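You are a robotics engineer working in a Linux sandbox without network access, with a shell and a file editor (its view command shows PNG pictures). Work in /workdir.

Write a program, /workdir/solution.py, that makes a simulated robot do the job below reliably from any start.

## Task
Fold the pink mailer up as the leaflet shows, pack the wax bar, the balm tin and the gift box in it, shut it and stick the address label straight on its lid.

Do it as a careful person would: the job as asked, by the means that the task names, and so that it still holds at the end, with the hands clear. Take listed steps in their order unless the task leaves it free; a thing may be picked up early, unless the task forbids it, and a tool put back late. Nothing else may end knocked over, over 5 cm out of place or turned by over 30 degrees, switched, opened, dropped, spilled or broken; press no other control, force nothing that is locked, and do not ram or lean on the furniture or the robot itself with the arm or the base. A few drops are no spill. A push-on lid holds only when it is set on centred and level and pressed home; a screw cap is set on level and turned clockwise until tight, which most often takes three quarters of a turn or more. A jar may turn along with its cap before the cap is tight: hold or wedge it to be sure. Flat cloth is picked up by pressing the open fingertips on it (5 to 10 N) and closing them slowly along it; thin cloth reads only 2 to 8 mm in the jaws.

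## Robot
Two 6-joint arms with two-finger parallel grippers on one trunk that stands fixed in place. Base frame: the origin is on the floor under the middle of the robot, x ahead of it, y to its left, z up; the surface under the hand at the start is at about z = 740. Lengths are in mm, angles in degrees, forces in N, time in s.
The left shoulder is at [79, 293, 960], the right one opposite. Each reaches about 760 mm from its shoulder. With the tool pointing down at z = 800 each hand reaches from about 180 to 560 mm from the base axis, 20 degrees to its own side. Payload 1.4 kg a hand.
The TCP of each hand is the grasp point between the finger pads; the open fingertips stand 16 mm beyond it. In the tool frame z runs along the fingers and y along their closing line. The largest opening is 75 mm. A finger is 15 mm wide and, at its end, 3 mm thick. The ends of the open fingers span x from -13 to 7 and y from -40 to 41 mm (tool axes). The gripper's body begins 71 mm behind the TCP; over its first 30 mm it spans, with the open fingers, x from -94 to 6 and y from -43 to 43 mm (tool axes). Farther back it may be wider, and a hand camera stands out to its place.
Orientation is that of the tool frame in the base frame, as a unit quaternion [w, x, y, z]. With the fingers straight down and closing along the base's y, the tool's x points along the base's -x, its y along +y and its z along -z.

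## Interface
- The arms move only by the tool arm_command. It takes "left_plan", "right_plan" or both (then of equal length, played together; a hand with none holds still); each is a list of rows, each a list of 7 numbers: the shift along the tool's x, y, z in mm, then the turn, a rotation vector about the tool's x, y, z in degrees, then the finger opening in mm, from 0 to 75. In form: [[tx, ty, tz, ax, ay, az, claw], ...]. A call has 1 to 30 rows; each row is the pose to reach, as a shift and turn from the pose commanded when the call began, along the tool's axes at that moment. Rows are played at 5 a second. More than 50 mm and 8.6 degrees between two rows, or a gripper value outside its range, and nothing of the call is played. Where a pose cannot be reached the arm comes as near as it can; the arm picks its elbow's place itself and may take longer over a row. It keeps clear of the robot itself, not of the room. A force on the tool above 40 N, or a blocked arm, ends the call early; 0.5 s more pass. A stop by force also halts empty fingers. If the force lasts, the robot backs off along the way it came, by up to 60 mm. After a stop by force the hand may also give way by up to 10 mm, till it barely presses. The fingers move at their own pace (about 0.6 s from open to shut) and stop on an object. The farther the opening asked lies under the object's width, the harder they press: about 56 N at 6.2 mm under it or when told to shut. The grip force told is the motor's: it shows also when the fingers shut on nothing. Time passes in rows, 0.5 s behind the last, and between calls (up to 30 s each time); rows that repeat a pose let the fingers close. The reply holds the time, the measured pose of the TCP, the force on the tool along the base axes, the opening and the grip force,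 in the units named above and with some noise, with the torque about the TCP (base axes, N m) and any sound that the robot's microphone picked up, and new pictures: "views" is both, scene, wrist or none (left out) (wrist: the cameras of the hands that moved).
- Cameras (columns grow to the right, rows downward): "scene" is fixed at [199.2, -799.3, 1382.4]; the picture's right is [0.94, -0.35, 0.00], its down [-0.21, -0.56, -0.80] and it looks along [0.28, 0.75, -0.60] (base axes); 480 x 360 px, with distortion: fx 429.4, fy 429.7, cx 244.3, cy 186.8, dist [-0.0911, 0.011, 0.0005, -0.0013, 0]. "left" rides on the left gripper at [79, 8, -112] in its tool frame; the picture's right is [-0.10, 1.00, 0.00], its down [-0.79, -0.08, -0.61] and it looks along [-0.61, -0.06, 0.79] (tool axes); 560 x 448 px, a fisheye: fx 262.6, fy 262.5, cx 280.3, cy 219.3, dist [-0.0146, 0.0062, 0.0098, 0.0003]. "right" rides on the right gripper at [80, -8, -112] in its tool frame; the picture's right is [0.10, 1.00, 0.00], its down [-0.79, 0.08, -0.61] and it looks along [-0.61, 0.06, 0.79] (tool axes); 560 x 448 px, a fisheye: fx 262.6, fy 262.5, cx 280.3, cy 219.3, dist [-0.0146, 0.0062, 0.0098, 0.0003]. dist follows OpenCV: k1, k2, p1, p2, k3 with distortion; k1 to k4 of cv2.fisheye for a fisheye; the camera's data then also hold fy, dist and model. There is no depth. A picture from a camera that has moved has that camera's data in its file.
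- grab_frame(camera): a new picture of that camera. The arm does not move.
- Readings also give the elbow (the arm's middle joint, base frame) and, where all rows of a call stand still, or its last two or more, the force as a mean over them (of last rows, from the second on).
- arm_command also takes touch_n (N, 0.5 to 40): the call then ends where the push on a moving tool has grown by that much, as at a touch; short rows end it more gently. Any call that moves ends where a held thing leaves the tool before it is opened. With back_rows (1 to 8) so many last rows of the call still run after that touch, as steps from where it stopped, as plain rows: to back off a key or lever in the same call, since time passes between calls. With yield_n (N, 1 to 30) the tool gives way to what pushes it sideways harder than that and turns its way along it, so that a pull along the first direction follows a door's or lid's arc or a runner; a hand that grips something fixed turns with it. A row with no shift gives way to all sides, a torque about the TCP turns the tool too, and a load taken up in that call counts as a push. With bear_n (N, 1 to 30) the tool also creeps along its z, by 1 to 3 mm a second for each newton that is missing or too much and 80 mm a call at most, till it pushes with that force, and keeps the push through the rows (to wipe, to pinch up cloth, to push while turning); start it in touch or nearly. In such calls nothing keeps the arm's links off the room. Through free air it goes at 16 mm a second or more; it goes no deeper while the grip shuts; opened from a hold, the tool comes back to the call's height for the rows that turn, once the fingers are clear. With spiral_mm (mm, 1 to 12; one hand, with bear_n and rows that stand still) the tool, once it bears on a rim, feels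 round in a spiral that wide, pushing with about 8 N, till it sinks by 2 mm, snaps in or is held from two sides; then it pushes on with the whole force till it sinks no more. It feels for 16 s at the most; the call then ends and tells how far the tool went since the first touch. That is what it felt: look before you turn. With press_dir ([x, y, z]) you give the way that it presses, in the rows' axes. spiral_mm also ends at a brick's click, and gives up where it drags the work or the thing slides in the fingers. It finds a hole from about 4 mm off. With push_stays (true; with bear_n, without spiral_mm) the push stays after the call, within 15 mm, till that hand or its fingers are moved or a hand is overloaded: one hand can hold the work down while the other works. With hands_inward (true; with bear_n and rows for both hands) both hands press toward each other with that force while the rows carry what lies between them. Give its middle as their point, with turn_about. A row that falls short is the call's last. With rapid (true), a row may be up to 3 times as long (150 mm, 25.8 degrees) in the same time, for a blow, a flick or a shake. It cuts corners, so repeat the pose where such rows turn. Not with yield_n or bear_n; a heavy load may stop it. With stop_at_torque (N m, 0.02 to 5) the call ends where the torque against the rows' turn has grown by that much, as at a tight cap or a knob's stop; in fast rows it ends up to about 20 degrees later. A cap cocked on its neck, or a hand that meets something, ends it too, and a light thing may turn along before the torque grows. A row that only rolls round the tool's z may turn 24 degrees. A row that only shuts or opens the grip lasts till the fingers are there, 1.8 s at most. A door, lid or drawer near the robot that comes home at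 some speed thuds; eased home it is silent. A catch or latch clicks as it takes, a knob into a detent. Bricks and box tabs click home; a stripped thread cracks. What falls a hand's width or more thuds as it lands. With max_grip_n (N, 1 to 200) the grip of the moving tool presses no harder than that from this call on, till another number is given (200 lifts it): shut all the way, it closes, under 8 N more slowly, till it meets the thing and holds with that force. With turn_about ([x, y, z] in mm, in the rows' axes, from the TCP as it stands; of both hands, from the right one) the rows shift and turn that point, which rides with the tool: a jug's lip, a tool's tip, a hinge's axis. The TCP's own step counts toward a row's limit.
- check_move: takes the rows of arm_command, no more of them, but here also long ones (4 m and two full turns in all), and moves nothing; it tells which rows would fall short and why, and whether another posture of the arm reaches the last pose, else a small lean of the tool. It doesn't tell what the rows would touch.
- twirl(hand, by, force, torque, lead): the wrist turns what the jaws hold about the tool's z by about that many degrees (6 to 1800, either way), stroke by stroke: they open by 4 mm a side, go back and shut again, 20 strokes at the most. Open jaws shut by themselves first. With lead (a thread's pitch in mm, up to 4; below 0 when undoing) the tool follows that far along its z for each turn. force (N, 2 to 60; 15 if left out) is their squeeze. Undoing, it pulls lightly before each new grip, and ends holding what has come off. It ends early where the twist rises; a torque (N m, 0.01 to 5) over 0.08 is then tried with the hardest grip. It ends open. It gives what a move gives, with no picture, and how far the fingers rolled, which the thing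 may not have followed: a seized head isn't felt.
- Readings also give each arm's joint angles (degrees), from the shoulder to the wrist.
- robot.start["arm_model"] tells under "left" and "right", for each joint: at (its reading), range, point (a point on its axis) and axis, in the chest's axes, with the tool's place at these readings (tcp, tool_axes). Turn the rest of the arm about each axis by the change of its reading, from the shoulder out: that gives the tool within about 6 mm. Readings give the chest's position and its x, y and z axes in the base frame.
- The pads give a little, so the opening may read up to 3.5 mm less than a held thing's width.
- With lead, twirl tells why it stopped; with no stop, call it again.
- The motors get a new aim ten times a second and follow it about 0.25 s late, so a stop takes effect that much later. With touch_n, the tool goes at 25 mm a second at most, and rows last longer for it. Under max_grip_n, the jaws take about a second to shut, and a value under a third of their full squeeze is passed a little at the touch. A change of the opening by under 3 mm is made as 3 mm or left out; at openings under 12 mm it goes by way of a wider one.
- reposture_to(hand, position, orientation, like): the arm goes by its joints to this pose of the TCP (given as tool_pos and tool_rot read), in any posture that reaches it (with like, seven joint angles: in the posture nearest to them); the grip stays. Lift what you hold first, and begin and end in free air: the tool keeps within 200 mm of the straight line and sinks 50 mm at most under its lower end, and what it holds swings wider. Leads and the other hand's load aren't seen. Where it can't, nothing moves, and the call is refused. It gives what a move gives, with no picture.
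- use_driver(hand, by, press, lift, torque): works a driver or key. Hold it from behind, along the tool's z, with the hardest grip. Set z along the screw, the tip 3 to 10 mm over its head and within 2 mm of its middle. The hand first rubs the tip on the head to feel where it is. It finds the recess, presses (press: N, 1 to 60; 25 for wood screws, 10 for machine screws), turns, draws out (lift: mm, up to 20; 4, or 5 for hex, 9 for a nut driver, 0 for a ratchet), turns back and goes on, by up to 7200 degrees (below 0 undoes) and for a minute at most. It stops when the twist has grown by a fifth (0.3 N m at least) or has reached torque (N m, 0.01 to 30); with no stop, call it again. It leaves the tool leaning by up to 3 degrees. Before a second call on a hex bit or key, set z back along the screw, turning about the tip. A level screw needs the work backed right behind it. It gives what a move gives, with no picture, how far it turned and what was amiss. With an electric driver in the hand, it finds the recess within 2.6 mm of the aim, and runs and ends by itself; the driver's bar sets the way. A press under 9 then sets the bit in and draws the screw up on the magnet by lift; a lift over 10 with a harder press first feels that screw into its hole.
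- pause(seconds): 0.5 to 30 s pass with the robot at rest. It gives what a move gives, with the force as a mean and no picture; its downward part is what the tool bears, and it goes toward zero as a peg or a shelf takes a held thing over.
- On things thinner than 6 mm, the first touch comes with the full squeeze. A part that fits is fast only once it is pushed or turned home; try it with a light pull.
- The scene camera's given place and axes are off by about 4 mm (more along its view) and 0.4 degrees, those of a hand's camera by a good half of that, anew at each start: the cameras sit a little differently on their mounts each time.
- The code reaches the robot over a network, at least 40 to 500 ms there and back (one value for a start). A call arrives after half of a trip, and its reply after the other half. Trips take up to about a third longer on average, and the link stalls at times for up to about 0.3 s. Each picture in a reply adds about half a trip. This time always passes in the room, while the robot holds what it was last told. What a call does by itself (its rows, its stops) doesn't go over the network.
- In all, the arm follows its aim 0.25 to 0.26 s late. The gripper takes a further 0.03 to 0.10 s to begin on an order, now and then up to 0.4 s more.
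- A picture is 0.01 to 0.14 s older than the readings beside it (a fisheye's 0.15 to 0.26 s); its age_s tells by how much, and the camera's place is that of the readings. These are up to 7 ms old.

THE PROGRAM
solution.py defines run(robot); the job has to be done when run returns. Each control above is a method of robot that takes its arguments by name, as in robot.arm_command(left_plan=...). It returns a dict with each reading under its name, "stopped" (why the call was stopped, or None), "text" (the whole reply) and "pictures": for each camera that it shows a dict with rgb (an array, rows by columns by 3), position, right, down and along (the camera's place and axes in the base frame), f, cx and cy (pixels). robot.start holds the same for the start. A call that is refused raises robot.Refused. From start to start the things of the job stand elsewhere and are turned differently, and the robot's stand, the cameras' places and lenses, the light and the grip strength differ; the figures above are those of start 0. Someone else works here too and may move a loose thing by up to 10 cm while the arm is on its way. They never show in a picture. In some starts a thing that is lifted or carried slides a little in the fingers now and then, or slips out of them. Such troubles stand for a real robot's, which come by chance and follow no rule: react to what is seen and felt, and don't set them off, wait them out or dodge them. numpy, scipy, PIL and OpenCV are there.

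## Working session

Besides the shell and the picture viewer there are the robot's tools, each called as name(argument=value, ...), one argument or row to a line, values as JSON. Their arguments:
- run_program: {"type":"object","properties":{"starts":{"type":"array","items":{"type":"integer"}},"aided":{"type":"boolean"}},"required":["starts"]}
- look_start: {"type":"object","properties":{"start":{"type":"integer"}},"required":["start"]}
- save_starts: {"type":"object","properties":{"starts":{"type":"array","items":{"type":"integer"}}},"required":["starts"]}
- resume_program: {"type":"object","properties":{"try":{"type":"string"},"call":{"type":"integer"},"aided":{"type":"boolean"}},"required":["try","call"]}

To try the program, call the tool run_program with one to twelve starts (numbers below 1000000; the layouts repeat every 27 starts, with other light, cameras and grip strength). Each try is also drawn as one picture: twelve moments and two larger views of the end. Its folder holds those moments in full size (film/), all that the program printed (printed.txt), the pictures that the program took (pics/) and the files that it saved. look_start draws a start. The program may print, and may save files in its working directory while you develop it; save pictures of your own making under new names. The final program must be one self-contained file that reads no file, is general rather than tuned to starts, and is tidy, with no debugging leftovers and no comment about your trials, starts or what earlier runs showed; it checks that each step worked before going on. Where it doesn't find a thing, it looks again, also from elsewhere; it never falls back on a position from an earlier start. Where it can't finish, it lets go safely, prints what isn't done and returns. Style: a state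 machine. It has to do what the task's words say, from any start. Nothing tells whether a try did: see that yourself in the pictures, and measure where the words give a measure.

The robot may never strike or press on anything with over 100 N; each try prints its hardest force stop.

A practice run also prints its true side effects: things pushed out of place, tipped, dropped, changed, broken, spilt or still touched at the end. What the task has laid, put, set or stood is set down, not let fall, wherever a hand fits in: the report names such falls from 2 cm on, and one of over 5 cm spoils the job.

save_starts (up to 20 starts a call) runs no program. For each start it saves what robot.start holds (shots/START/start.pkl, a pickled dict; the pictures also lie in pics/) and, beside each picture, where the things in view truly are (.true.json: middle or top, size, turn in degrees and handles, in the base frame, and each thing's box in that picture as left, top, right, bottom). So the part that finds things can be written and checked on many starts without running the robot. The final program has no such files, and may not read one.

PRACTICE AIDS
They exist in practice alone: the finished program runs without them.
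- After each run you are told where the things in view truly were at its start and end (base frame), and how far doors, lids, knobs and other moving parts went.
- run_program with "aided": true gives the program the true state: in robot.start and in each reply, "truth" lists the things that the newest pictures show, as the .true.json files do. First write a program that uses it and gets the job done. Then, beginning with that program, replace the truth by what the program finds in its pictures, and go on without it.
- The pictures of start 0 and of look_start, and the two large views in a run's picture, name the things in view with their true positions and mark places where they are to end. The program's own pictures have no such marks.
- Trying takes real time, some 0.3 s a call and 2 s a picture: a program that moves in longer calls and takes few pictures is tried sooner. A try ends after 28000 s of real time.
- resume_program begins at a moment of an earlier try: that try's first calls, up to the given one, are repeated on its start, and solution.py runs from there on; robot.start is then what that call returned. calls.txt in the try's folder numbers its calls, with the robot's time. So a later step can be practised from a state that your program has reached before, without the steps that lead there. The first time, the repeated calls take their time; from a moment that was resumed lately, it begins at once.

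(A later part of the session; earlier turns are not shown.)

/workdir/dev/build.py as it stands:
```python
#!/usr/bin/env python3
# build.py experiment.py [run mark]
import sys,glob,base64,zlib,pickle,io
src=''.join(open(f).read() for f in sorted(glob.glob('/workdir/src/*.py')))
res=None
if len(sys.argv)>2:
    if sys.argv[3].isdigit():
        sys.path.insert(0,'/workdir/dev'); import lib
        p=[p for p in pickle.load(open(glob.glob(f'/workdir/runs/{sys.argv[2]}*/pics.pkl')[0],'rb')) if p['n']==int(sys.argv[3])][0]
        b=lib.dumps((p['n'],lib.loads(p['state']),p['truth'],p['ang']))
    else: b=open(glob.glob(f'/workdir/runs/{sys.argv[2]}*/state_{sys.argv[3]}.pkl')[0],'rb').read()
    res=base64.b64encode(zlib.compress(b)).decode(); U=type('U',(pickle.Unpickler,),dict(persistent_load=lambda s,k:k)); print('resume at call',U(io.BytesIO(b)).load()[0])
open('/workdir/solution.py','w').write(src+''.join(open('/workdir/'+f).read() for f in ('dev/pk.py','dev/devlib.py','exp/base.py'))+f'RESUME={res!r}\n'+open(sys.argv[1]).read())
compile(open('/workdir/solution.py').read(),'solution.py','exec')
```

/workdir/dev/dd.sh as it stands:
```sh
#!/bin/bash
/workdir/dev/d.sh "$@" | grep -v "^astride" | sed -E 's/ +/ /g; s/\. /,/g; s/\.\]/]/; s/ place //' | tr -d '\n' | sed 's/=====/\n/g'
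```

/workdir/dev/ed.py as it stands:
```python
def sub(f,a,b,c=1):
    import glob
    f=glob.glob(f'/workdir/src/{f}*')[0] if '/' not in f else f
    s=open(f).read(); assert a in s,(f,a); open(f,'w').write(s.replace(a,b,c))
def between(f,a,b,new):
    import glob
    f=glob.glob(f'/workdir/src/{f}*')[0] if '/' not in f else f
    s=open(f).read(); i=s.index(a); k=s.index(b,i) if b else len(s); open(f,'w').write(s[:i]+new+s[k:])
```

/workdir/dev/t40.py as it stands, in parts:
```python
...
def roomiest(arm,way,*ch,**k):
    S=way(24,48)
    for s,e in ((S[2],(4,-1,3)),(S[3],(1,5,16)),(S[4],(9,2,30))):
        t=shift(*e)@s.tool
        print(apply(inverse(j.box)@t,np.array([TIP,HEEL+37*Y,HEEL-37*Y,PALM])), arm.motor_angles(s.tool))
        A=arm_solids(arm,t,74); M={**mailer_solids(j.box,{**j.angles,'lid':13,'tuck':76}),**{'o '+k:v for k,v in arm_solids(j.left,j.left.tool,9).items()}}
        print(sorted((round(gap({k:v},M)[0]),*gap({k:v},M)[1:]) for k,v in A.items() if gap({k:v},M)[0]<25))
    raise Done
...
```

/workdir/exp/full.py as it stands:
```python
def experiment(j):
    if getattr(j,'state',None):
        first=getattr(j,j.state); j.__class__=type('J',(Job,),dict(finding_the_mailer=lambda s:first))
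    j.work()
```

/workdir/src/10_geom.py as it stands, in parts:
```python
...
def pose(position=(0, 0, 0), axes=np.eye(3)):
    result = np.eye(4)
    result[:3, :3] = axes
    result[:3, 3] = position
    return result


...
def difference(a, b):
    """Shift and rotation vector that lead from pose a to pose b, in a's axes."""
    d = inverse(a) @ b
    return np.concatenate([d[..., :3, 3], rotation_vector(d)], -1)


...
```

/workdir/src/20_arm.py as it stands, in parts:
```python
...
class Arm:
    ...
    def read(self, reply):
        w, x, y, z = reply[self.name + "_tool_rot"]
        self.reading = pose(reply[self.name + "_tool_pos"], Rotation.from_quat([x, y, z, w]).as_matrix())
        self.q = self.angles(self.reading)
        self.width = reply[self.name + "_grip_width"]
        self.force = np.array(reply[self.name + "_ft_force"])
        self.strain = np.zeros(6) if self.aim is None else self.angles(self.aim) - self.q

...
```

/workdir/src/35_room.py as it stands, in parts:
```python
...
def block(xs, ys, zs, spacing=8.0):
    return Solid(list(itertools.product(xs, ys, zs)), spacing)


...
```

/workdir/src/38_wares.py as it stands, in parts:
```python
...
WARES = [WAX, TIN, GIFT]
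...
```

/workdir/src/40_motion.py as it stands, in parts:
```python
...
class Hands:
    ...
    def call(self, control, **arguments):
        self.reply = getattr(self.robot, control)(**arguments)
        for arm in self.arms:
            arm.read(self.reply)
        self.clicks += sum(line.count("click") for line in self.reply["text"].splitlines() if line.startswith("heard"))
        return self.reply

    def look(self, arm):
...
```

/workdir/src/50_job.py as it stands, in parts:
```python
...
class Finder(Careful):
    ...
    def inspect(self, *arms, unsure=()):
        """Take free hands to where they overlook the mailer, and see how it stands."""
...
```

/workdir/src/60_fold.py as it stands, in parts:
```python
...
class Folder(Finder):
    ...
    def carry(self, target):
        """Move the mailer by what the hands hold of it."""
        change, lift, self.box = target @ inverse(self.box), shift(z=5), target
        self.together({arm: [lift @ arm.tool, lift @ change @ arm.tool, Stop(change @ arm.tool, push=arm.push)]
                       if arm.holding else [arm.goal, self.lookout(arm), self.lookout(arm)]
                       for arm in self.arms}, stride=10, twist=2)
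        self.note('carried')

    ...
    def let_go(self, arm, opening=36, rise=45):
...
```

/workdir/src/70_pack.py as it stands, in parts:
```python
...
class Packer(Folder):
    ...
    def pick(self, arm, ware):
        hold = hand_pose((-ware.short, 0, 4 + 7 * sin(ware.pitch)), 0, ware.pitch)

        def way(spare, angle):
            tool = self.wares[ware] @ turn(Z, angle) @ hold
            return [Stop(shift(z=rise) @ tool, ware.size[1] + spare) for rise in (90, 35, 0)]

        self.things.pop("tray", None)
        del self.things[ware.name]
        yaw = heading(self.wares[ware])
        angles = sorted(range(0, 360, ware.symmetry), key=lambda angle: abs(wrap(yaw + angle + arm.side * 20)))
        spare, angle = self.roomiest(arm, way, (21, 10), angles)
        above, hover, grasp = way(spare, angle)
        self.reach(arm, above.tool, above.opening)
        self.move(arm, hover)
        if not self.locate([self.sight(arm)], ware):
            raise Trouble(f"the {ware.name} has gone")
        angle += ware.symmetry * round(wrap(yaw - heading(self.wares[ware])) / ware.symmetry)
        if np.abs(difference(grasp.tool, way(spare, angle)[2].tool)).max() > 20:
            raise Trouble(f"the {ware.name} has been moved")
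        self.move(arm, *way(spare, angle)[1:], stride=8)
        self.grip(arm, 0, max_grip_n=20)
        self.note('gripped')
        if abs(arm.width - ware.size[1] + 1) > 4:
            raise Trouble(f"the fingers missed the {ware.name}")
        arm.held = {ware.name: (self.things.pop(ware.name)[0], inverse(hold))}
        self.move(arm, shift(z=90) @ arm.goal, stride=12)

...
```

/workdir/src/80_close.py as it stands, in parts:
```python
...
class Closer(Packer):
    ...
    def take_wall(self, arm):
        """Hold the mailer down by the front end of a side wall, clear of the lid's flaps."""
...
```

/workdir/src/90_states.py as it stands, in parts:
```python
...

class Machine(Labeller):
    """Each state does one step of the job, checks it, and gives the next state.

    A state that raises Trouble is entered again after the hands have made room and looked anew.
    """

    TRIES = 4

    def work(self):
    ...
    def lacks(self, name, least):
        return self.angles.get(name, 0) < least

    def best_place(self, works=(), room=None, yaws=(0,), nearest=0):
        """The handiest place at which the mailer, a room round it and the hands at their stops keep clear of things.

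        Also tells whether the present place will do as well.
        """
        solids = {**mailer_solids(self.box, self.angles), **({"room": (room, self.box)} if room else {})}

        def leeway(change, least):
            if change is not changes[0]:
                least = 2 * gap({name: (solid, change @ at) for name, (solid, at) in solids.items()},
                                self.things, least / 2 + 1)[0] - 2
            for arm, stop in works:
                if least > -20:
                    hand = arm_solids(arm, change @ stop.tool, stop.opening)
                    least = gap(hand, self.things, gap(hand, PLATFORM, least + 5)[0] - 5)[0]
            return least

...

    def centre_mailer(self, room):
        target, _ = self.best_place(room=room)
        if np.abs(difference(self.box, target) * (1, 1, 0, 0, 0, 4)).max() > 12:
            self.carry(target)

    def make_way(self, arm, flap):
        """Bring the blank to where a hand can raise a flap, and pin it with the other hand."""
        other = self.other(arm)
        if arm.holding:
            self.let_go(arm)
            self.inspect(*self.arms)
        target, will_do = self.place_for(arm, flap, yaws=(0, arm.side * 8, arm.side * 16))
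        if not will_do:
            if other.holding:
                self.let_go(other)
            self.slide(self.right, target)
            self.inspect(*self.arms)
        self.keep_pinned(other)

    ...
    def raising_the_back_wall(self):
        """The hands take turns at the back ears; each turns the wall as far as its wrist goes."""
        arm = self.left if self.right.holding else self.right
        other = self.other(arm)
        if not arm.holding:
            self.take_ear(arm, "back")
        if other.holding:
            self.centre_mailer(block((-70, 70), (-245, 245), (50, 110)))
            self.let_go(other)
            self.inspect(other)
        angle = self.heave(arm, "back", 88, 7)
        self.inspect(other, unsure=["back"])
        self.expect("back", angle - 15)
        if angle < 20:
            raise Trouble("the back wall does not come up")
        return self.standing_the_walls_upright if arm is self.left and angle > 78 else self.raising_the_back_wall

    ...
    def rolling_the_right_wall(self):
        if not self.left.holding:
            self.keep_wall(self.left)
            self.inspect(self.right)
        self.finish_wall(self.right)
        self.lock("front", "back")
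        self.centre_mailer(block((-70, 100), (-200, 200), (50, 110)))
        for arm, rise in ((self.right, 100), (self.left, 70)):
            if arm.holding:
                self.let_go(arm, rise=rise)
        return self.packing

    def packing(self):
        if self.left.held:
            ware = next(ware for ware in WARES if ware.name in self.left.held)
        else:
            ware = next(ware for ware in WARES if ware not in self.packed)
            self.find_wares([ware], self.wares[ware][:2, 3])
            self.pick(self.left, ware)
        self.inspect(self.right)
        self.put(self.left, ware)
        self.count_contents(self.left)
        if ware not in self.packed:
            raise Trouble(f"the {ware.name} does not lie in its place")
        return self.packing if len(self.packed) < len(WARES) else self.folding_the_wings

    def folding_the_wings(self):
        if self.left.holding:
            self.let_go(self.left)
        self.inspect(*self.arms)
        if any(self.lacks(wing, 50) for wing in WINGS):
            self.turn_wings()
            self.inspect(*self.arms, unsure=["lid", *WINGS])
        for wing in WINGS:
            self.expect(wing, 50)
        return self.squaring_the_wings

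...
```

```bash
cd /workdir && python3 - <<'EOF'
exec(open('dev/ed.py').read())
sub('90','''class Machine(Labeller):''','''ROOM_TO_ROLL = block((-70, 70), (-245, 245), (50, 110))
ROOM_TO_SHUT = block((-70, 100), (-200, 200), (50, 110))
ROOM_TO_PICK = block((-60, 60), (-52, 52), (70, 250))


class Machine(Labeller):''')
sub('90','def best_place(self, works=(), room=None, yaws=(0,), nearest=0):','def best_place(self, works=(), room=None, wares=(), yaws=(0,), nearest=0):')
sub('90','''        Also tells whether the present place will do as well.
''','''        It leaves room to pick the wares. Also tells whether the present place will do as well.
''')
sub('90','''
        def leeway(change, least):''','''        taken = {**self.things, **{ware: (ROOM_TO_PICK, pose(self.wares[ware][:3, 3])) for ware in wares}}

        def leeway(change, least):''')
sub('90','self.things, least / 2 + 1)','taken, least / 2 + 1)')
between('90','    def centre_mailer(','    def make_way(','''    def centre_mailer(self, room, wares=()):
        """Carry the mailer, which the hands hold, to its best place."""
        target, _ = self.best_place(room=room, wares=wares)
        if np.abs(difference(self.box, target) * (1, 1, 0, 0, 0, 4)).max() > 12:
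            self.carry(target)

    def shift_mailer(self):
        """Move the open mailer by a side wall, if it is in the way or out of place."""
        self.inspect(*self.arms)
        target, _ = self.best_place(room=ROOM_TO_SHUT, wares=set(WARES) - self.packed)
        if np.abs(difference(self.box, target) * (1, 0.7, 0, 0, 0, 3.5)).max() > 14:
            self.take_wall(self.right)
            self.carry(target)
            self.let_go(self.right)
            self.inspect(*self.arms)

''')
sub('90','self.centre_mailer(block((-70, 70), (-245, 245), (50, 110)))','self.centre_mailer(ROOM_TO_ROLL)')
sub('90','self.centre_mailer(block((-70, 100), (-200, 200), (50, 110)))','self.centre_mailer(ROOM_TO_SHUT, WARES)')
sub('90','''            ware = next(ware for ware in WARES if ware not in self.packed)
''','''            ware = next(ware for ware in WARES if ware not in self.packed)
            if self.attempt:
                self.shift_mailer()
''')
sub('90','''        if self.left.holding:
            self.let_go(self.left)
        self.inspect(*self.arms)
        if any(self.lacks(wing, 50)''','''        for arm in self.arms:
            if arm.holding:
                self.let_go(arm)
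        self.shift_mailer()
        if any(self.lacks(wing, 50)''')
sub('70','spare, angle = self.roomiest(arm, way, (21, 10), angles)','spare, angle = self.roomiest(arm, way, (21, 10), angles, least=2 - 2 * self.attempt)')
EOF
cat dev/d.sh; dev/dd.sh 1 4 | cut -c1-1500
```

```text
#!/bin/bash
cd /workdir; python3 dev/dry.py exp/dryfull.py "$@" 2>&1 | cut -c1-140 | grep -v "^gripped\|^down\|^over\|nix/store\|~~\|\^^\|\[\]$"

 1[430,-26,0,18,18] DRAG[430,-26,0,18,18][420,-26,0,18,18][420,-26,0,17,18][420,-66,0,-1,17] SLIDE[420,30,0,-15,18] SLIDE heaved 32[420,-10,0,18,18]carried joint -15 l/6/2 heaved 88 take_ear (20,) [(10, 'tip -1', 'right outer', 1)] heaved 89squared card -1 plate/left top/l/0squared card -1 plate/right top/r/0[420,-10,0,18,18][420,-10,0,18,18]('steer', [0.0, -2.0, 0.0], [0.0, 2.0, 0.0]) card -0 knuckles/tuck/r/0laid card -1 label/lid/r/0
 4[ 470,-114,0,13,17][ 420,-114,0,18,18][ 410,-122,8,-11,18] SLIDE sweep (30, 40) [(11, 'knuckles', 'o knuckles', 8)][ 420,-162,0,7,18][420,-26,0,-5,18] SLIDE heaved 41[420,-10,0,18,18] heaved 88 take_ear (20,) [(10, 'tip -1', 'right outer', 1)] heaved 89squared card -1 plate/left top/l/0squared card -1 plate/right top/r/0[420,-74,0,18,18][420,-10,0,18,18]('steer', [0.0, -2.0, 0.0], [0.0, 2.0, 0.0]) card -0 knuckles/tuck/r/0laid card -1 label/lid/r/0
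```

```bash
cd /workdir && python3 dev/build.py exp/full.py && cat dev/S.sh
```

```text
#!/bin/bash
# S.sh run: troubles and last marks per start
for d in /workdir/runs/$1_*; do echo "$(basename $d): $(grep -n '^!!\|Error' $d/log.txt | sed 's/!! Trouble while //' | cut -c1-110 | tr '\n' '|') $(grep '== mark' $d/log.txt | tail -2 | head -1 | cut -c8-)"; done
```

run_program(
  starts=[2,4,6,7,8,9],
  aided=true,
)

```text
start 2: the program ran to its end; ended at 632 s after 270 calls; force stops 0; side effects: none; picture: runs/113_start2/film.png
truly, at the start (base frame, mm): pink mailer middle [358.0, -97.0, 741.0], turned -100.0 degrees; wax bar middle [405.0, 232.0, 753.0], turned -88.0 degrees; pink mailer inside top [362.0, -98.0, 743.0], turned -100.0 degrees; balm tin middle [318.0, 224.0, 753.0], turned -77.0 degrees; gift box middle [493.0, 240.0, 753.0], turned -81.0 degrees; address label middle [403.0, -415.0, 815.0], turned -79.0 degrees; pink mailer left inner wall middle [391.0, 97.0, 741.0], turned to 0.0 degrees (shut 90.0, open 0.0); pink mailer left front ear middle [291.0, 31.0, 741.0], turned to -0.0 degrees (shut 90.0, open 0.0); pink mailer left wall top middle [385.0, 62.0, 741.0], turned to 0.0 degrees (shut 90.0, open 0.0); pink mailer left outer wall middle [379.0, 27.0, 741.0], turned to -0.0 degrees (shut 90.0, open 0.0); order tray middle [405.0, 232.0, 744.0], turned -85.0 degrees; pink mailer front wall middle [270.0, -82.0, 741.0], turned to 0.0 degrees (shut 90.0, open 0.0); pink mailer left back ear middle [464.0, 1.0, 741.0], turned to 0.0 degrees (shut 90.0, open 0.0); pink mailer right front ear middle [252.0, -195.0, 741.0], turned to -0.0 degrees (shut 90.0, open 0.0); pink mailer right outer wall middle [336.0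, -221.0, 741.0], turned to -0.0 degrees (shut 90.0, open 0.0); pink mailer right wall top middle [330.0, -257.0, 741.0], turned to 0.0 degrees (shut 90.0, open 0.0)
truly, at the end (base frame, mm): pink mailer middle [418.0, -10.0, 767.0], turned -90.0 degrees; wax bar middle [405.0, 232.0, 753.0], turned -88.0 degrees; balm tin middle [318.0, 224.0, 753.0], turned -77.0 degrees; gift box middle [493.0, 240.0, 753.0], turned -81.0 degrees; address label middle [403.0, -415.0, 815.0], turned -79.0 degrees; pink mailer left front ear middle [397.0, 86.0, 821.0], turned to 75.6 degrees (shut 90.0, open 0.0); pink mailer left outer wall middle [429.0, 107.0, 788.0], turned to 44.5 degrees (shut 90.0, open 0.0); pink mailer left wall top middle [441.0, 132.0, 810.0], turned to 1.1 degrees (shut 90.0, open 0.0); pink mailer left inner wall middle [453.0, 156.0, 833.0], turned to 1.2 degrees (shut 90.0, open 0.0); pink mailer front wall middle [373.0, -10.0, 825.0], turned to 70.7 degrees (shut 90.0, open 0.0); pink mailer right inner wall middle [448.0, -184.0, 825.0], turned to 1.2 degrees (shut 90.0, open 0.0); pink mailer right front ear middle [397.0, -103.0, 821.0], turned to 81.4 degrees (shut 90.0, open 0.0); pink mailer left back ear middle [494.0, 87.0, 771.0], turned to 73.9 degrees (shut 90.0, open 0.0); pink mailer right wall top middle [437.0, -157.0, 805.0], turned to 1.1 degrees (shut 90.0, open 0.0); pink mailer right outer wall middle [427.0, -129.0, 785.0], turned to 38.3 degrees (shut 90.0, open 0.0); pink mailer back wall middle [500.0, -10.0, 748.0], turned to 39.4 degrees (shut 90.0, open 0.0)
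truly, parts that move: pink mailer left inner wall turns from 90 (shut) to 0 (open) degrees: 0 at the start, 0 to 4.8 on the way, 1.2 at the end; pink mailer left front ear turns from 90 (shut) to 0 (open) degrees: -0 at the start, -21.5 to 127.1 on the way, 75.6 at the end; pink mailer left wall top turns from 90 (shut) to 0 (open) degrees: 0 at the start, 0 to 6.4 on the way, 1.1 at the end; pink mailer left outer wall turns from 90 (shut) to 0 (open) degrees: -0 at the start, -0 to 95.9 on the way, 44.5 at the end; pink mailer front wall turns from 90 (shut) to 0 (open) degrees: 0 at the start, 0 to 144.3 on the way, 70.7 at the end; pink mailer left back ear turns from 90 (shut) to 0 (open) degrees: 0 at the start, 0 to 145.3 on the way, 73.9 at the end; pink mailer right front ear turns from 90 (shut) to 0 (open) degrees: -0 at the start, -21.5 to 140.4 on the way, 81.4 at the end; pink mailer right outer wall turns from 90 (shut) to 0 (open) degrees: -0 at the start, -0 to 95.7 on the way, 38.3 at the end

start 4: the program ran to its end; ended at 808 s after 353 calls; force stops 0; side effects: none; picture: runs/113_start4/film.png
truly, at the start (base frame, mm): pink mailer middle [452.0, -150.0, 741.0], turned -86.0 degrees; wax bar middle [523.0, 169.0, 753.0], turned -98.0 degrees; pink mailer inside top [456.0, -150.0, 743.0], turned -86.0 degrees; balm tin middle [436.0, 177.0, 753.0], turned -87.0 degrees; gift box middle [611.0, 162.0, 753.0], turned -91.0 degrees; address label middle [502.0, -453.0, 815.0], turned -115.0 degrees; pink mailer front wall middle [364.0, -156.0, 741.0], turned to 0.0 degrees (shut 90.0, open 0.0); pink mailer right front ear middle [372.0, -271.0, 741.0], turned to -0.0 degrees (shut 90.0, open 0.0); pink mailer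 right outer wall middle [460.0, -276.0, 741.0], turned to -0.0 degrees (shut 90.0, open 0.0); pink mailer left front ear middle [358.0, -41.0, 741.0], turned to -0.0 degrees (shut 90.0, open 0.0); pink mailer right wall top middle [462.0, -312.0, 741.0], turned to 0.0 degrees (shut 90.0, open 0.0); pink mailer left outer wall middle [444.0, -25.0, 741.0], turned to -0.0 degrees (shut 90.0, open 0.0); pink mailer right inner wall middle [464.0, -347.0, 741.0], turned to 0.0 degrees (shut 90.0, open 0.0); pink mailer back wall middle [541.0, -145.0, 741.0], turned to -0.0 degrees (shut 90.0, open 0.0); pink mailer right back ear middle [547.0, -260.0, 741.0], turned to 0.0 degrees (shut 90.0, open 0.0); pink mailer left wall top middle [442.0, 11.0, 741.0], turned to 0.0 degrees (shut 90.0, open 0.0)
truly, at the end (base frame, mm): pink mailer middle [415.0, -97.0, 741.0], turned -89.0 degrees; wax bar middle [427.0, -94.0, 752.0], turned 1.0 degrees; balm tin middle [414.0, -45.0, 752.0], turned -156.0 degrees; gift box middle [610.0, 162.0, 753.0], turned -91.0 degrees; address label middle [502.0, -453.0, 815.0], turned -115.0 degrees; order tray middle [523.0, 169.0, 744.0], turned -95.0 degrees; pink mailer right wall top middle [416.0, -187.0, 807.0], turned to 89.0 degrees (shut 90.0, open 0.0); pink mailer right lid wing middle [502.0, -202.0, 854.0], turned to 0.0 degrees (shut 90.0, open 0.0); pink mailer right outer wall middle [416.0, -191.0, 774.0], turned to 89.6 degrees (shut 90.0, open 0.0); pink mailer left lid wing middle [498.0, 10.0, 854.0], turned to 0.1 degrees (shut 90.0, open 0.0); pink mailer right inner wall middle [416.0, -184.0, 775.0], turned to 90.3 degrees (shut 90.0, open 0.0); pink mailer lid middle [500.0, -96.0, 854.0], turned to -29.5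 degrees (shut 90.0, open 0.0); pink mailer tuck flap middle [542.0, -95.0, 926.0], turned to -0.0 degrees (shut 90.0, open 0.0); pink mailer front wall middle [358.0, -98.0, 774.0], turned to 89.3 degrees (shut 90.0, open 0.0); pink mailer back wall middle [472.0, -96.0, 774.0], turned to 89.2 degrees (shut 90.0, open 0.0); pink mailer left wall top middle [413.0, -7.0, 807.0], turned to 89.9 degrees (shut 90.0, open 0.0)
truly, parts that move: pink mailer front wall turns from 90 (shut) to 0 (open) degrees: 0 at the start, 0 to 143.9 on the way, 89.3 at the end; pink mailer right front ear turns from 90 (shut) to 0 (open) degrees: -0 at the start, -20.2 to 144.1 on the way, 89.5 at the end; pink mailer right outer wall turns from 90 (shut) to 0 (open) degrees: -0 at the start, -0 to 94.9 on the way, 89.6 at the end; pink mailer left front ear turns from 90 (shut) to 0 (open) degrees: -0 at the start, -20.2 to 149.4 on the way, 89.5 at the end; pink mailer right wall top turns from 90 (shut) to 0 (open) degrees: 0 at the start, 0 to 98.9 on the way, 89 at the end; pink mailer left outer wall turns from 90 (shut) to 0 (open) degrees: -0 at the start, -0 to 95.1 on the way, 89.6 at the end; pink mailer right inner wall turns from 90 (shut) to 0 (open) degrees: 0 at the start, 0 to 109.1 on the way, 90.3 at the end; pink mailer back wall turns from 90 (shut) to 0 (open) degrees: -0 at the start, -0 to 89.2 on the way, 89.2 at the end

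start 6: the program ran to its end; ended at 884 s after 363 calls; force stops 0; side effects: none; picture: runs/113_start6/film.png
truly, at the start (base frame, mm): pink mailer middle [373.0, -148.0, 741.0], turned -65.0 degrees; wax bar middle [467.0, 194.0, 753.0], turned -86.0 degrees; pink mailer inside top [377.0, -147.0, 743.0], turned -65.0 degrees; balm tin middle [379.0, 183.0, 753.0], turned -75.0 degrees; gift box middle [554.0, 205.0, 753.0], turned -79.0 degrees; address label middle [425.0, -460.0, 815.0], turned -108.0 degrees; pink mailer front wall middle [293.0, -186.0, 741.0], turned to 0.0 degrees (shut 90.0, open 0.0); pink mailer right front ear middle [342.0, -290.0, 741.0], turned to -0.0 degrees (shut 90.0, open 0.0); pink mailer right outer wall middle [426.0, -263.0, 741.0], turned to -0.0 degrees (shut 90.0, open 0.0); pink mailer right wall top middle [441.0, -295.0, 741.0], turned to 0.0 degrees (shut 90.0, open 0.0); pink mailer right inner wall middle [456.0, -327.0, 741.0], turned to 0.0 degrees (shut 90.0, open 0.0); pink mailer right back ear middle [501.0, -216.0, 741.0], turned to 0.0 degrees (shut 90.0, open 0.0); pink mailer back wall middle [454.0, -111.0, 741.0], turned to -0.0 degrees (shut 90.0, open 0.0); pink mailer left front ear middle [245.0, -81.0, 741.0], turned to -0.0 degrees (shut 90.0, open 0.0); pink mailer left outer wall middle [320.0, -34.0, 741.0], turned to -0.0 degrees (shut 90.0, open 0.0); pink mailer left wall top middle [305.0, -1.0, 741.0], turned to 0.0 degrees (shut 90.0, open 0.0)
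truly, at the end (base frame, mm): pink mailer middle [426.0, -3.0, 761.0], turned -90.0 degrees; wax bar middle [467.0, 194.0, 753.0], turned -86.0 degrees; balm tin middle [379.0, 183.0, 753.0], turned -75.0 degrees; gift box middle [554.0, 205.0, 753.0], turned -79.0 degrees; address label middle [425.0, -460.0, 815.0], turned -108.0 degrees; pink mailer right front ear middle [403.0, -96.0, 808.0], turned to 83.4 degrees (shut 90.0, open 0.0); pink mailer left inner wall middle [454.0, 118.0, 836.0], turned to 72.8 degrees (shut 90.0, open 0.0); pink mailer left front ear middle [403.0, 88.0, 808.0], turned to 87.5 degrees (shut 90.0, open 0.0); pink mailer right outer wall middle [428.0, -128.0, 769.0], turned to 14.6 degrees (shut 90.0, open 0.0); pink mailer front wall middle [378.0, -3.0, 813.0], turned to 79.3 degrees (shut 90.0, open 0.0); pink mailer right wall top middle [431.0, -163.0, 777.0], turned to 0.6 degrees (shut 90.0, open 0.0); pink mailer left wall top middle [444.0, 135.0, 810.0], turned to 4.9 degrees (shut 90.0, open 0.0); pink mailer left outer wall middle [435.0, 112.0, 784.0], turned to 49.0 degrees (shut 90.0, open 0.0); pink mailer left back ear middle [500.0, 93.0, 775.0], turned to 74.0 degrees (shut 90.0, open 0.0); pink mailer right inner wall middle [435.0, -197.0, 786.0], turned to 0.7 degrees (shut 90.0, open 0.0); pink mailer right back ear middle [500.0, -101.0, 774.0], turned to 71.3 degrees (shut 90.0, open 0.0)
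truly, parts that move: pink mailer front wall turns from 90 (shut) to 0 (open) degrees: 0 at the start, 0 to 138 on the way, 79.3 at the end; pink mailer right front ear turns from 90 (shut) to 0 (open) degrees: -0 at the start, -6.4 to 143.2 on the way, 83.4 at the end; pink mailer right outer wall turns from 90 (shut) to 0 (open) degrees: -0 at the start, -0 to 94.8 on the way, 14.6 at the end; pink mailer right wall top turns from 90 (shut) to 0 (open) degrees: 0 at the start, 0 to 5.3 on the way, 0.6 at the end; pink mailer right inner wall turns from 90 (shut) to 0 (open) degrees: 0 at the start, -0.1 to 4.4 on the way, 0.7 at the end; pink mailer right back ear turns from 90 (shut) to 0 (open) degrees: 0 at the start, 0 to 140.3 on the way, 71.3 at the end; pink mailer back wall turns from 90 (shut) to 0 (open) degrees: -0 at the start, -0.1 to 88.6 on the way, 84.8 at the end; pink mailer left front ear turns from 90 (shut) to 0 (open) degrees: -0 at the start, -6.4 to 148 on the way, 87.5 at the end

start 7: the program ran to its end; ended at 1399 s after 520 calls; force stops 0; side effects: none; picture: runs/113_start7/film.png
truly, at the start (base frame, mm): pink mailer middle [448.0, -64.0, 741.0], turned -74.0 degrees; wax bar middle [529.0, 263.0, 753.0], turned -89.0 degrees; pink mailer inside top [452.0, -63.0, 743.0], turned -74.0 degrees; balm tin middle [441.0, 256.0, 753.0], turned -78.0 degrees; gift box middle [617.0, 270.0, 753.0], turned -82.0 degrees; address label middle [515.0, -437.0, 815.0], turned -79.0 degrees; label feeder middle [552.0, -430.0, 777.0], turned -79.0 degrees; pink mailer right inner wall middle [501.0, -254.0, 741.0], turned to 0.0 degrees (shut 90.0, open 0.0); pink mailer right front ear middle [395.0, -199.0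, 741.0], turned to -0.0 degrees (shut 90.0, open 0.0); orange t-shirt middle [661.0, -619.0, 770.0], its own corners (two of the hem, then the upper outer ends) [[673.0, -651.0, 749.0], [679.0, -625.0, 741.0], [748.0, -561.0, 741.0], [562.0, -646.0, 742.0]], the middle of its top edge [645.0, -576.0, 742.0], 22% lying open; pink mailer right wall top middle [492.0, -220.0, 741.0], turned to 0.0 degrees (shut 90.0, open 0.0); pink mailer right outer wall middle [482.0, -186.0, 741.0], turned to -0.0 degrees (shut 90.0, open 0.0); order tray middle [529.0, 263.0, 744.0], turned -86.0 degrees
truly, at the end (base frame, mm): pink mailer middle [431.0, -22.0, 741.0], turned -89.0 degrees; wax bar middle [438.0, -14.0, 752.0], turned -1.0 degrees; gift box middle [425.0, -63.0, 752.0], turned 179.0 degrees; address label middle [515.0, -437.0, 815.0], turned -79.0 degrees; pink mailer right wall top middle [433.0, -112.0, 807.0], turned to 88.9 degrees (shut 90.0, open 0.0); pink mailer left wall top middle [430.0, 68.0, 807.0], turned to 88.0 degrees (shut 90.0, open 0.0); pink mailer right lid wing middle [432.0, -104.0, 794.0], turned to 89.9 degrees (shut 90.0, open 0.0); pink mailer left lid wing middle [428.0, 61.0, 794.0], turned to 88.8 degrees (shut 90.0, open 0.0); pink mailer right outer wall middle [433.0, -115.0, 774.0], turned to 89.6 degrees (shut 90.0, open 0.0); pink mailer left outer wall middle [430.0, 72.0, 774.0], turned to 89.6 degrees (shut 90.0, open 0.0); pink mailer lid middle [435.0, -22.0, 818.0], turned to 78.9 degrees (shut 90.0, open 0.0); pink mailer tuck flap middle [380.0, -23.0, 800.0], turned to 97.8 degrees (shut 90.0, open 0.0); pink mailer front wall middle [374.0, -23.0, 774.0], turned to 89.1 degrees (shut 90.0, open 0.0); pink mailer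 back wall middle [488.0, -21.0, 774.0], turned to 89.1 degrees (shut 90.0, open 0.0); order tray middle [529.0, 263.0, 744.0], turned -86.0 degrees; label feeder middle [552.0, -430.0, 777.0], turned -79.0 degrees
truly, parts that move: pink mailer right inner wall turns from 90 (shut) to 0 (open) degrees: 0 at the start, 0 to 106.2 on the way, 90.4 at the end; pink mailer right front ear turns from 90 (shut) to 0 (open) degrees: -0 at the start, -25.6 to 140.4 on the way, 89.5 at the end; pink mailer right wall top turns from 90 (shut) to 0 (open) degrees: 0 at the start, 0 to 97.6 on the way, 88.9 at the end; pink mailer right outer wall turns from 90 (shut) to 0 (open) degrees: -0 at the start, -0 to 96.1 on the way, 89.6 at the end; pink mailer left inner wall turns from 90 (shut) to 0 (open) degrees: 0 at the start, 0 to 109.8 on the way, 91.3 at the end; pink mailer left wall top turns from 90 (shut) to 0 (open) degrees: 0 at the start, 0 to 96.9 on the way, 88 at the end; pink mailer left front ear turns from 90 (shut) to 0 (open) degrees: -0 at the start, -25.6 to 129.6 on the way, 89.5 at the end; pink mailer left outer wall turns from 90 (shut) to 0 (open) degrees: -0 at the start, -0 to 95.1 on the way, 89.6 at the end

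start 8: the program ran to its end; ended at 699 s after 293 calls; force stops 0; side effects: none; picture: runs/113_start8/film.png
truly, at the start (base frame, mm): pink mailer middle [363.0, 31.0, 741.0], turned -66.0 degrees; wax bar middle [401.0, 344.0, 753.0], turned -106.0 degrees; pink mailer inside top [366.0, 33.0, 743.0], turned -66.0 degrees; balm tin middle [315.0, 364.0, 753.0], turned -95.0 degrees; gift box middle [486.0, 325.0, 753.0], turned -99.0 degrees; address label middle [377.0, -346.0, 815.0], turned -80.0 degrees; pink mailer front wall middle [282.0, -5.0, 741.0], turned to 0.0 degrees (shut 90.0, open 0.0); pink mailer right front ear middle [331.0, -110.0, 741.0], turned to -0.0 degrees (shut 90.0, open 0.0); pink mailer left inner wall middle [281.0, 211.0, 741.0], turned to 0.0 degrees (shut 90.0, open 0.0); pink mailer left wall top middle [296.0, 179.0, 741.0], turned to 0.0 degrees (shut 90.0, open 0.0); pink mailer right outer wall middle [415.0, -83.0, 741.0], turned to -0.0 degrees (shut 90.0, open 0.0); pink mailer left outer wall middle [310.0, 146.0, 741.0], turned to -0.0 degrees (shut 90.0, open 0.0); pink mailer left front ear middle [235.0, 100.0, 741.0], turned to -0.0 degrees (shut 90.0, open 0.0); pink mailer left back ear middle [395.0, 172.0, 741.0], turned to 0.0 degrees (shut 90.0, open 0.0); pink mailer right wall top middle [430.0, -116.0, 741.0], turned to 0.0 degrees (shut 90.0, open 0.0); order tray middle [401.0, 344.0, 744.0], turned -103.0 degrees
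truly, at the end (base frame, mm): pink mailer middle [420.0, -13.0, 741.0], turned -88.0 degrees; wax bar middle [401.0, 344.0, 753.0], turned -106.0 degrees; pink mailer inside top [424.0, -13.0, 743.0], turned -88.0 degrees; balm tin middle [315.0, 364.0, 753.0], turned -95.0 degrees; gift box middle [486.0, 325.0, 753.0], turned -99.0 degrees; pink mailer left wall top middle [416.0, 77.0, 807.0], turned to 89.5 degrees (shut 90.0, open 0.0); pink mailer left inner wall middle [416.0, 73.0, 775.0], turned to 89.9 degrees (shut 90.0, open 0.0); pink mailer left outer wall middle [416.0, 80.0, 774.0], turned to 89.6 degrees (shut 90.0, open 0.0); pink mailer left front ear middle [384.0, 76.0, 774.0], turned to 89.5 degrees (shut 90.0, open 0.0); pink mailer left lid wing middle [502.0, 96.0, 854.0], turned to 0.2 degrees (shut 90.0, open 0.0); pink mailer left back ear middle [449.0, 78.0, 773.0], turned to 89.5 degrees (shut 90.0, open 0.0); pink mailer lid middle [506.0, -10.0, 854.0], turned to -28.7 degrees (shut 90.0, open 0.0); pink mailer front wall middle [362.0, -15.0, 774.0], turned to 87.9 degrees (shut 90.0, open 0.0); pink mailer right lid wing middle [510.0, -116.0, 854.0], turned to 0.0 degrees (shut 90.0, open 0.0); pink mailer back wall middle [477.0, -11.0, 774.0], turned to 88.4 degrees (shut 90.0, open 0.0); pink mailer right inner wall middle [427.0, -205.0, 772.0], turned to 0.8 degrees (shut 90.0, open 0.0)
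truly, parts that move: pink mailer front wall turns from 90 (shut) to 0 (open) degrees: 0 at the start, 0 to 146.7 on the way, 87.9 at the end; pink mailer right front ear turns from 90 (shut) to 0 (open) degrees: -0 at the start, -27.9 to 141.7 on the way, 82.5 at the end; pink mailer left inner wall turns from 90 (shut) to 0 (open) degrees: 0 at the start, 0 to 105.6 on the way, 89.9 at the end; pink mailer left wall top turns from 90 (shut) to 0 (open) degrees: 0 at the start, 0 to 98 on the way, 89.5 at the end; pink mailer right outer wall turns from 90 (shut) to 0 (open) degrees: -0 at the start, -0 to 94.7 on the way, 16.9 at the end; pink mailer left outer wall turns from 90 (shut) to 0 (open) degrees: -0 at the start, -0 to 95 on the way, 89.6 at the end; pink mailer left front ear turns from 90 (shut) to 0 (open) degrees: -0 at the start, -27.9 to 146.8 on the way, 89.5 at the end; pink mailer left back ear turns from 90 (shut) to 0 (open) degrees: 0 at the start, 0 to 142.7 on the way, 89.5 at the end

start 9: the program ran to its end; ended at 620 s after 232 calls; force stops 0; side effects: order box front is still touched; picture: runs/113_start9/film.png
truly, at the start (base frame, mm): pink mailer middle [339.0, 42.0, 741.0], turned -107.0 degrees; wax bar middle [400.0, 388.0, 753.0], turned -87.0 degrees; pink mailer inside top [342.0, 41.0, 743.0], turned -107.0 degrees; balm tin middle [313.0, 378.0, 753.0], turned -76.0 degrees; gift box middle [488.0, 397.0, 753.0], turned -80.0 degrees; address label middle [394.0, -275.0, 815.0], turned -64.0 degrees; pink mailer front wall middle [254.0, 68.0, 741.0], turned to 0.0 degrees (shut 90.0, open 0.0); pink mailer right front ear middle [222.0, -43.0, 741.0], turned to -0.0 degrees (shut 90.0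, open 0.0); pink mailer right outer wall middle [302.0, -78.0, 741.0], turned to -0.0 degrees (shut 90.0, open 0.0); pink mailer right wall top middle [292.0, -113.0, 741.0], turned to 0.0 degrees (shut 90.0, open 0.0); pink mailer right inner wall middle [282.0, -147.0, 741.0], turned to 0.0 degrees (shut 90.0, open 0.0); pink mailer back wall middle [424.0, 17.0, 741.0], turned to -0.0 degrees (shut 90.0, open 0.0); pink mailer right back ear middle [389.0, -93.0, 741.0], turned to 0.0 degrees (shut 90.0, open 0.0); pink mailer left front ear middle [288.0, 178.0, 741.0], turned to -0.0 degrees (shut 90.0, open 0.0); pink mailer left outer wall middle [375.0, 163.0, 741.0], turned to -0.0 degrees (shut 90.0, open 0.0); pink mailer left wall top middle [385.0, 197.0, 741.0], turned to 0.0 degrees (shut 90.0, open 0.0)
truly, at the end (base frame, mm): pink mailer middle [415.0, 92.0, 766.0], turned -91.0 degrees; wax bar middle [400.0, 388.0, 753.0], turned -87.0 degrees; balm tin middle [313.0, 378.0, 753.0], turned -76.0 degrees; gift box middle [488.0, 397.0, 753.0], turned -80.0 degrees; address label middle [394.0, -275.0, 815.0], turned -64.0 degrees; pink mailer left front ear middle [394.0, 181.0, 820.0], turned to 92.8 degrees (shut 90.0, open 0.0); pink mailer left outer wall middle [427.0, 209.0, 787.0], turned to 45.0 degrees (shut 90.0, open 0.0); pink mailer left wall top middle [439.0, 234.0, 810.0], turned to 1.1 degrees (shut 90.0, open 0.0); pink mailer front wall middle [368.0, 93.0, 823.0], turned to 69.3 degrees (shut 90.0, open 0.0); pink mailer left inner wall middle [450.0, 258.0, 833.0], turned to 1.2 degrees (shut 90.0, open 0.0); pink mailer right inner wall middle [444.0, -79.0, 828.0], turned to 1.1 degrees (shut 90.0, open 0.0); pink mailer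 left back ear middle [492.0, 189.0, 772.0], turned to 72.6 degrees (shut 90.0, open 0.0); pink mailer right wall top middle [433.0, -53.0, 806.0], turned to 1.1 degrees (shut 90.0, open 0.0); pink mailer right front ear middle [391.0, -1.0, 820.0], turned to 81.0 degrees (shut 90.0, open 0.0); pink mailer right outer wall middle [423.0, -26.0, 785.0], turned to 40.7 degrees (shut 90.0, open 0.0); pink mailer back wall middle [498.0, 91.0, 749.0], turned to 39.9 degrees (shut 90.0, open 0.0)
truly, parts that move: pink mailer front wall turns from 90 (shut) to 0 (open) degrees: 0 at the start, 0 to 142.7 on the way, 69.3 at the end; pink mailer right front ear turns from 90 (shut) to 0 (open) degrees: -0 at the start, -17.2 to 139.1 on the way, 81 at the end; pink mailer right outer wall turns from 90 (shut) to 0 (open) degrees: -0 at the start, -0 to 95.4 on the way, 40.7 at the end; pink mailer right wall top turns from 90 (shut) to 0 (open) degrees: 0 at the start, 0 to 5.6 on the way, 1.1 at the end; pink mailer right inner wall turns from 90 (shut) to 0 (open) degrees: 0 at the start, 0 to 4.7 on the way, 1.1 at the end; pink mailer back wall turns from 90 (shut) to 0 (open) degrees: -0 at the start, -0 to 88.2 on the way, 39.9 at the end; pink mailer right back ear turns from 90 (shut) to 0 (open) degrees: 0 at the start, 0 to 142.8 on the way, 73.8 at the end; pink mailer left front ear turns from 90 (shut) to 0 (open) degrees: -0 at the start, -17.2 to 159.2 on the way, 92.8 at the end
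```

```bash
cd /workdir && dev/S.sh 113
```

```text
113_start2: 53:folding the left ears: the left back ear has slipped off the finger.|95:raising the back wall: the mailer does not look as it should.|97:raising the back wall: the mailer does not look as it should.|99:raising the back wall: the mailer does not look as it should.|100:!! Not done: raising the back wall, and the steps after it.|  None 270 t 631.8
113_start4: 135:packing: there is no room for the left hand.|141:packing: there is no room for the left hand.|147:packing: there is no room for the left hand.|148:!! Not done: packing, and the steps after it.|  None 353 t 808.2
113_start6: 32:folding the right ears: the right back ear has slipped off the finger.|52:folding the left ears: the left back ear has slipped off the finger.|119:rolling the left wall: the tabs do not click home.|126:rolling the left wall: the left wall is not between the fingers.|133:rolling the left wall: the left wall is not between the fingers.|134:!! Not done: rolling the left wall, and the steps after it.|  None 363 t 883.8
113_start7: 34:folding the right ears: the right back ear has slipped off the finger.|52:folding the left ears: the left back ear has slipped off the finger.|208:pressing the lid shut: the lid stands at 80 degrees.|213:pressing the lid shut: the lid stands at 80 degrees.|219:pressing the lid shut: the lid stands at 79 degrees.|220:!! Not done: pressing the lid shut, and the steps after it.|  None 520 t 1397.5
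113_start8: 31:folding the right ears: the right back ear has slipped off the finger.|49:folding the left ears: the left back ear has slipped off the finger.|110:rolling the right wall: there is no room for the right hand.|115:rolling the right wall: there is no room for the right hand.|120:rolling the right wall: there is no room for the right hand.|121:!! Not done: rolling the right wall, and the steps after it.|  None 293 t 698.6
113_start9: 84:raising the back wall: the mailer does not look as it should.|86:raising the back wall: the mailer does not look as it should.|88:raising the back wall: the mailer does not look as it should.|89:!! Not done: raising the back wall, and the steps after it.|  None 232 t 619.7
```

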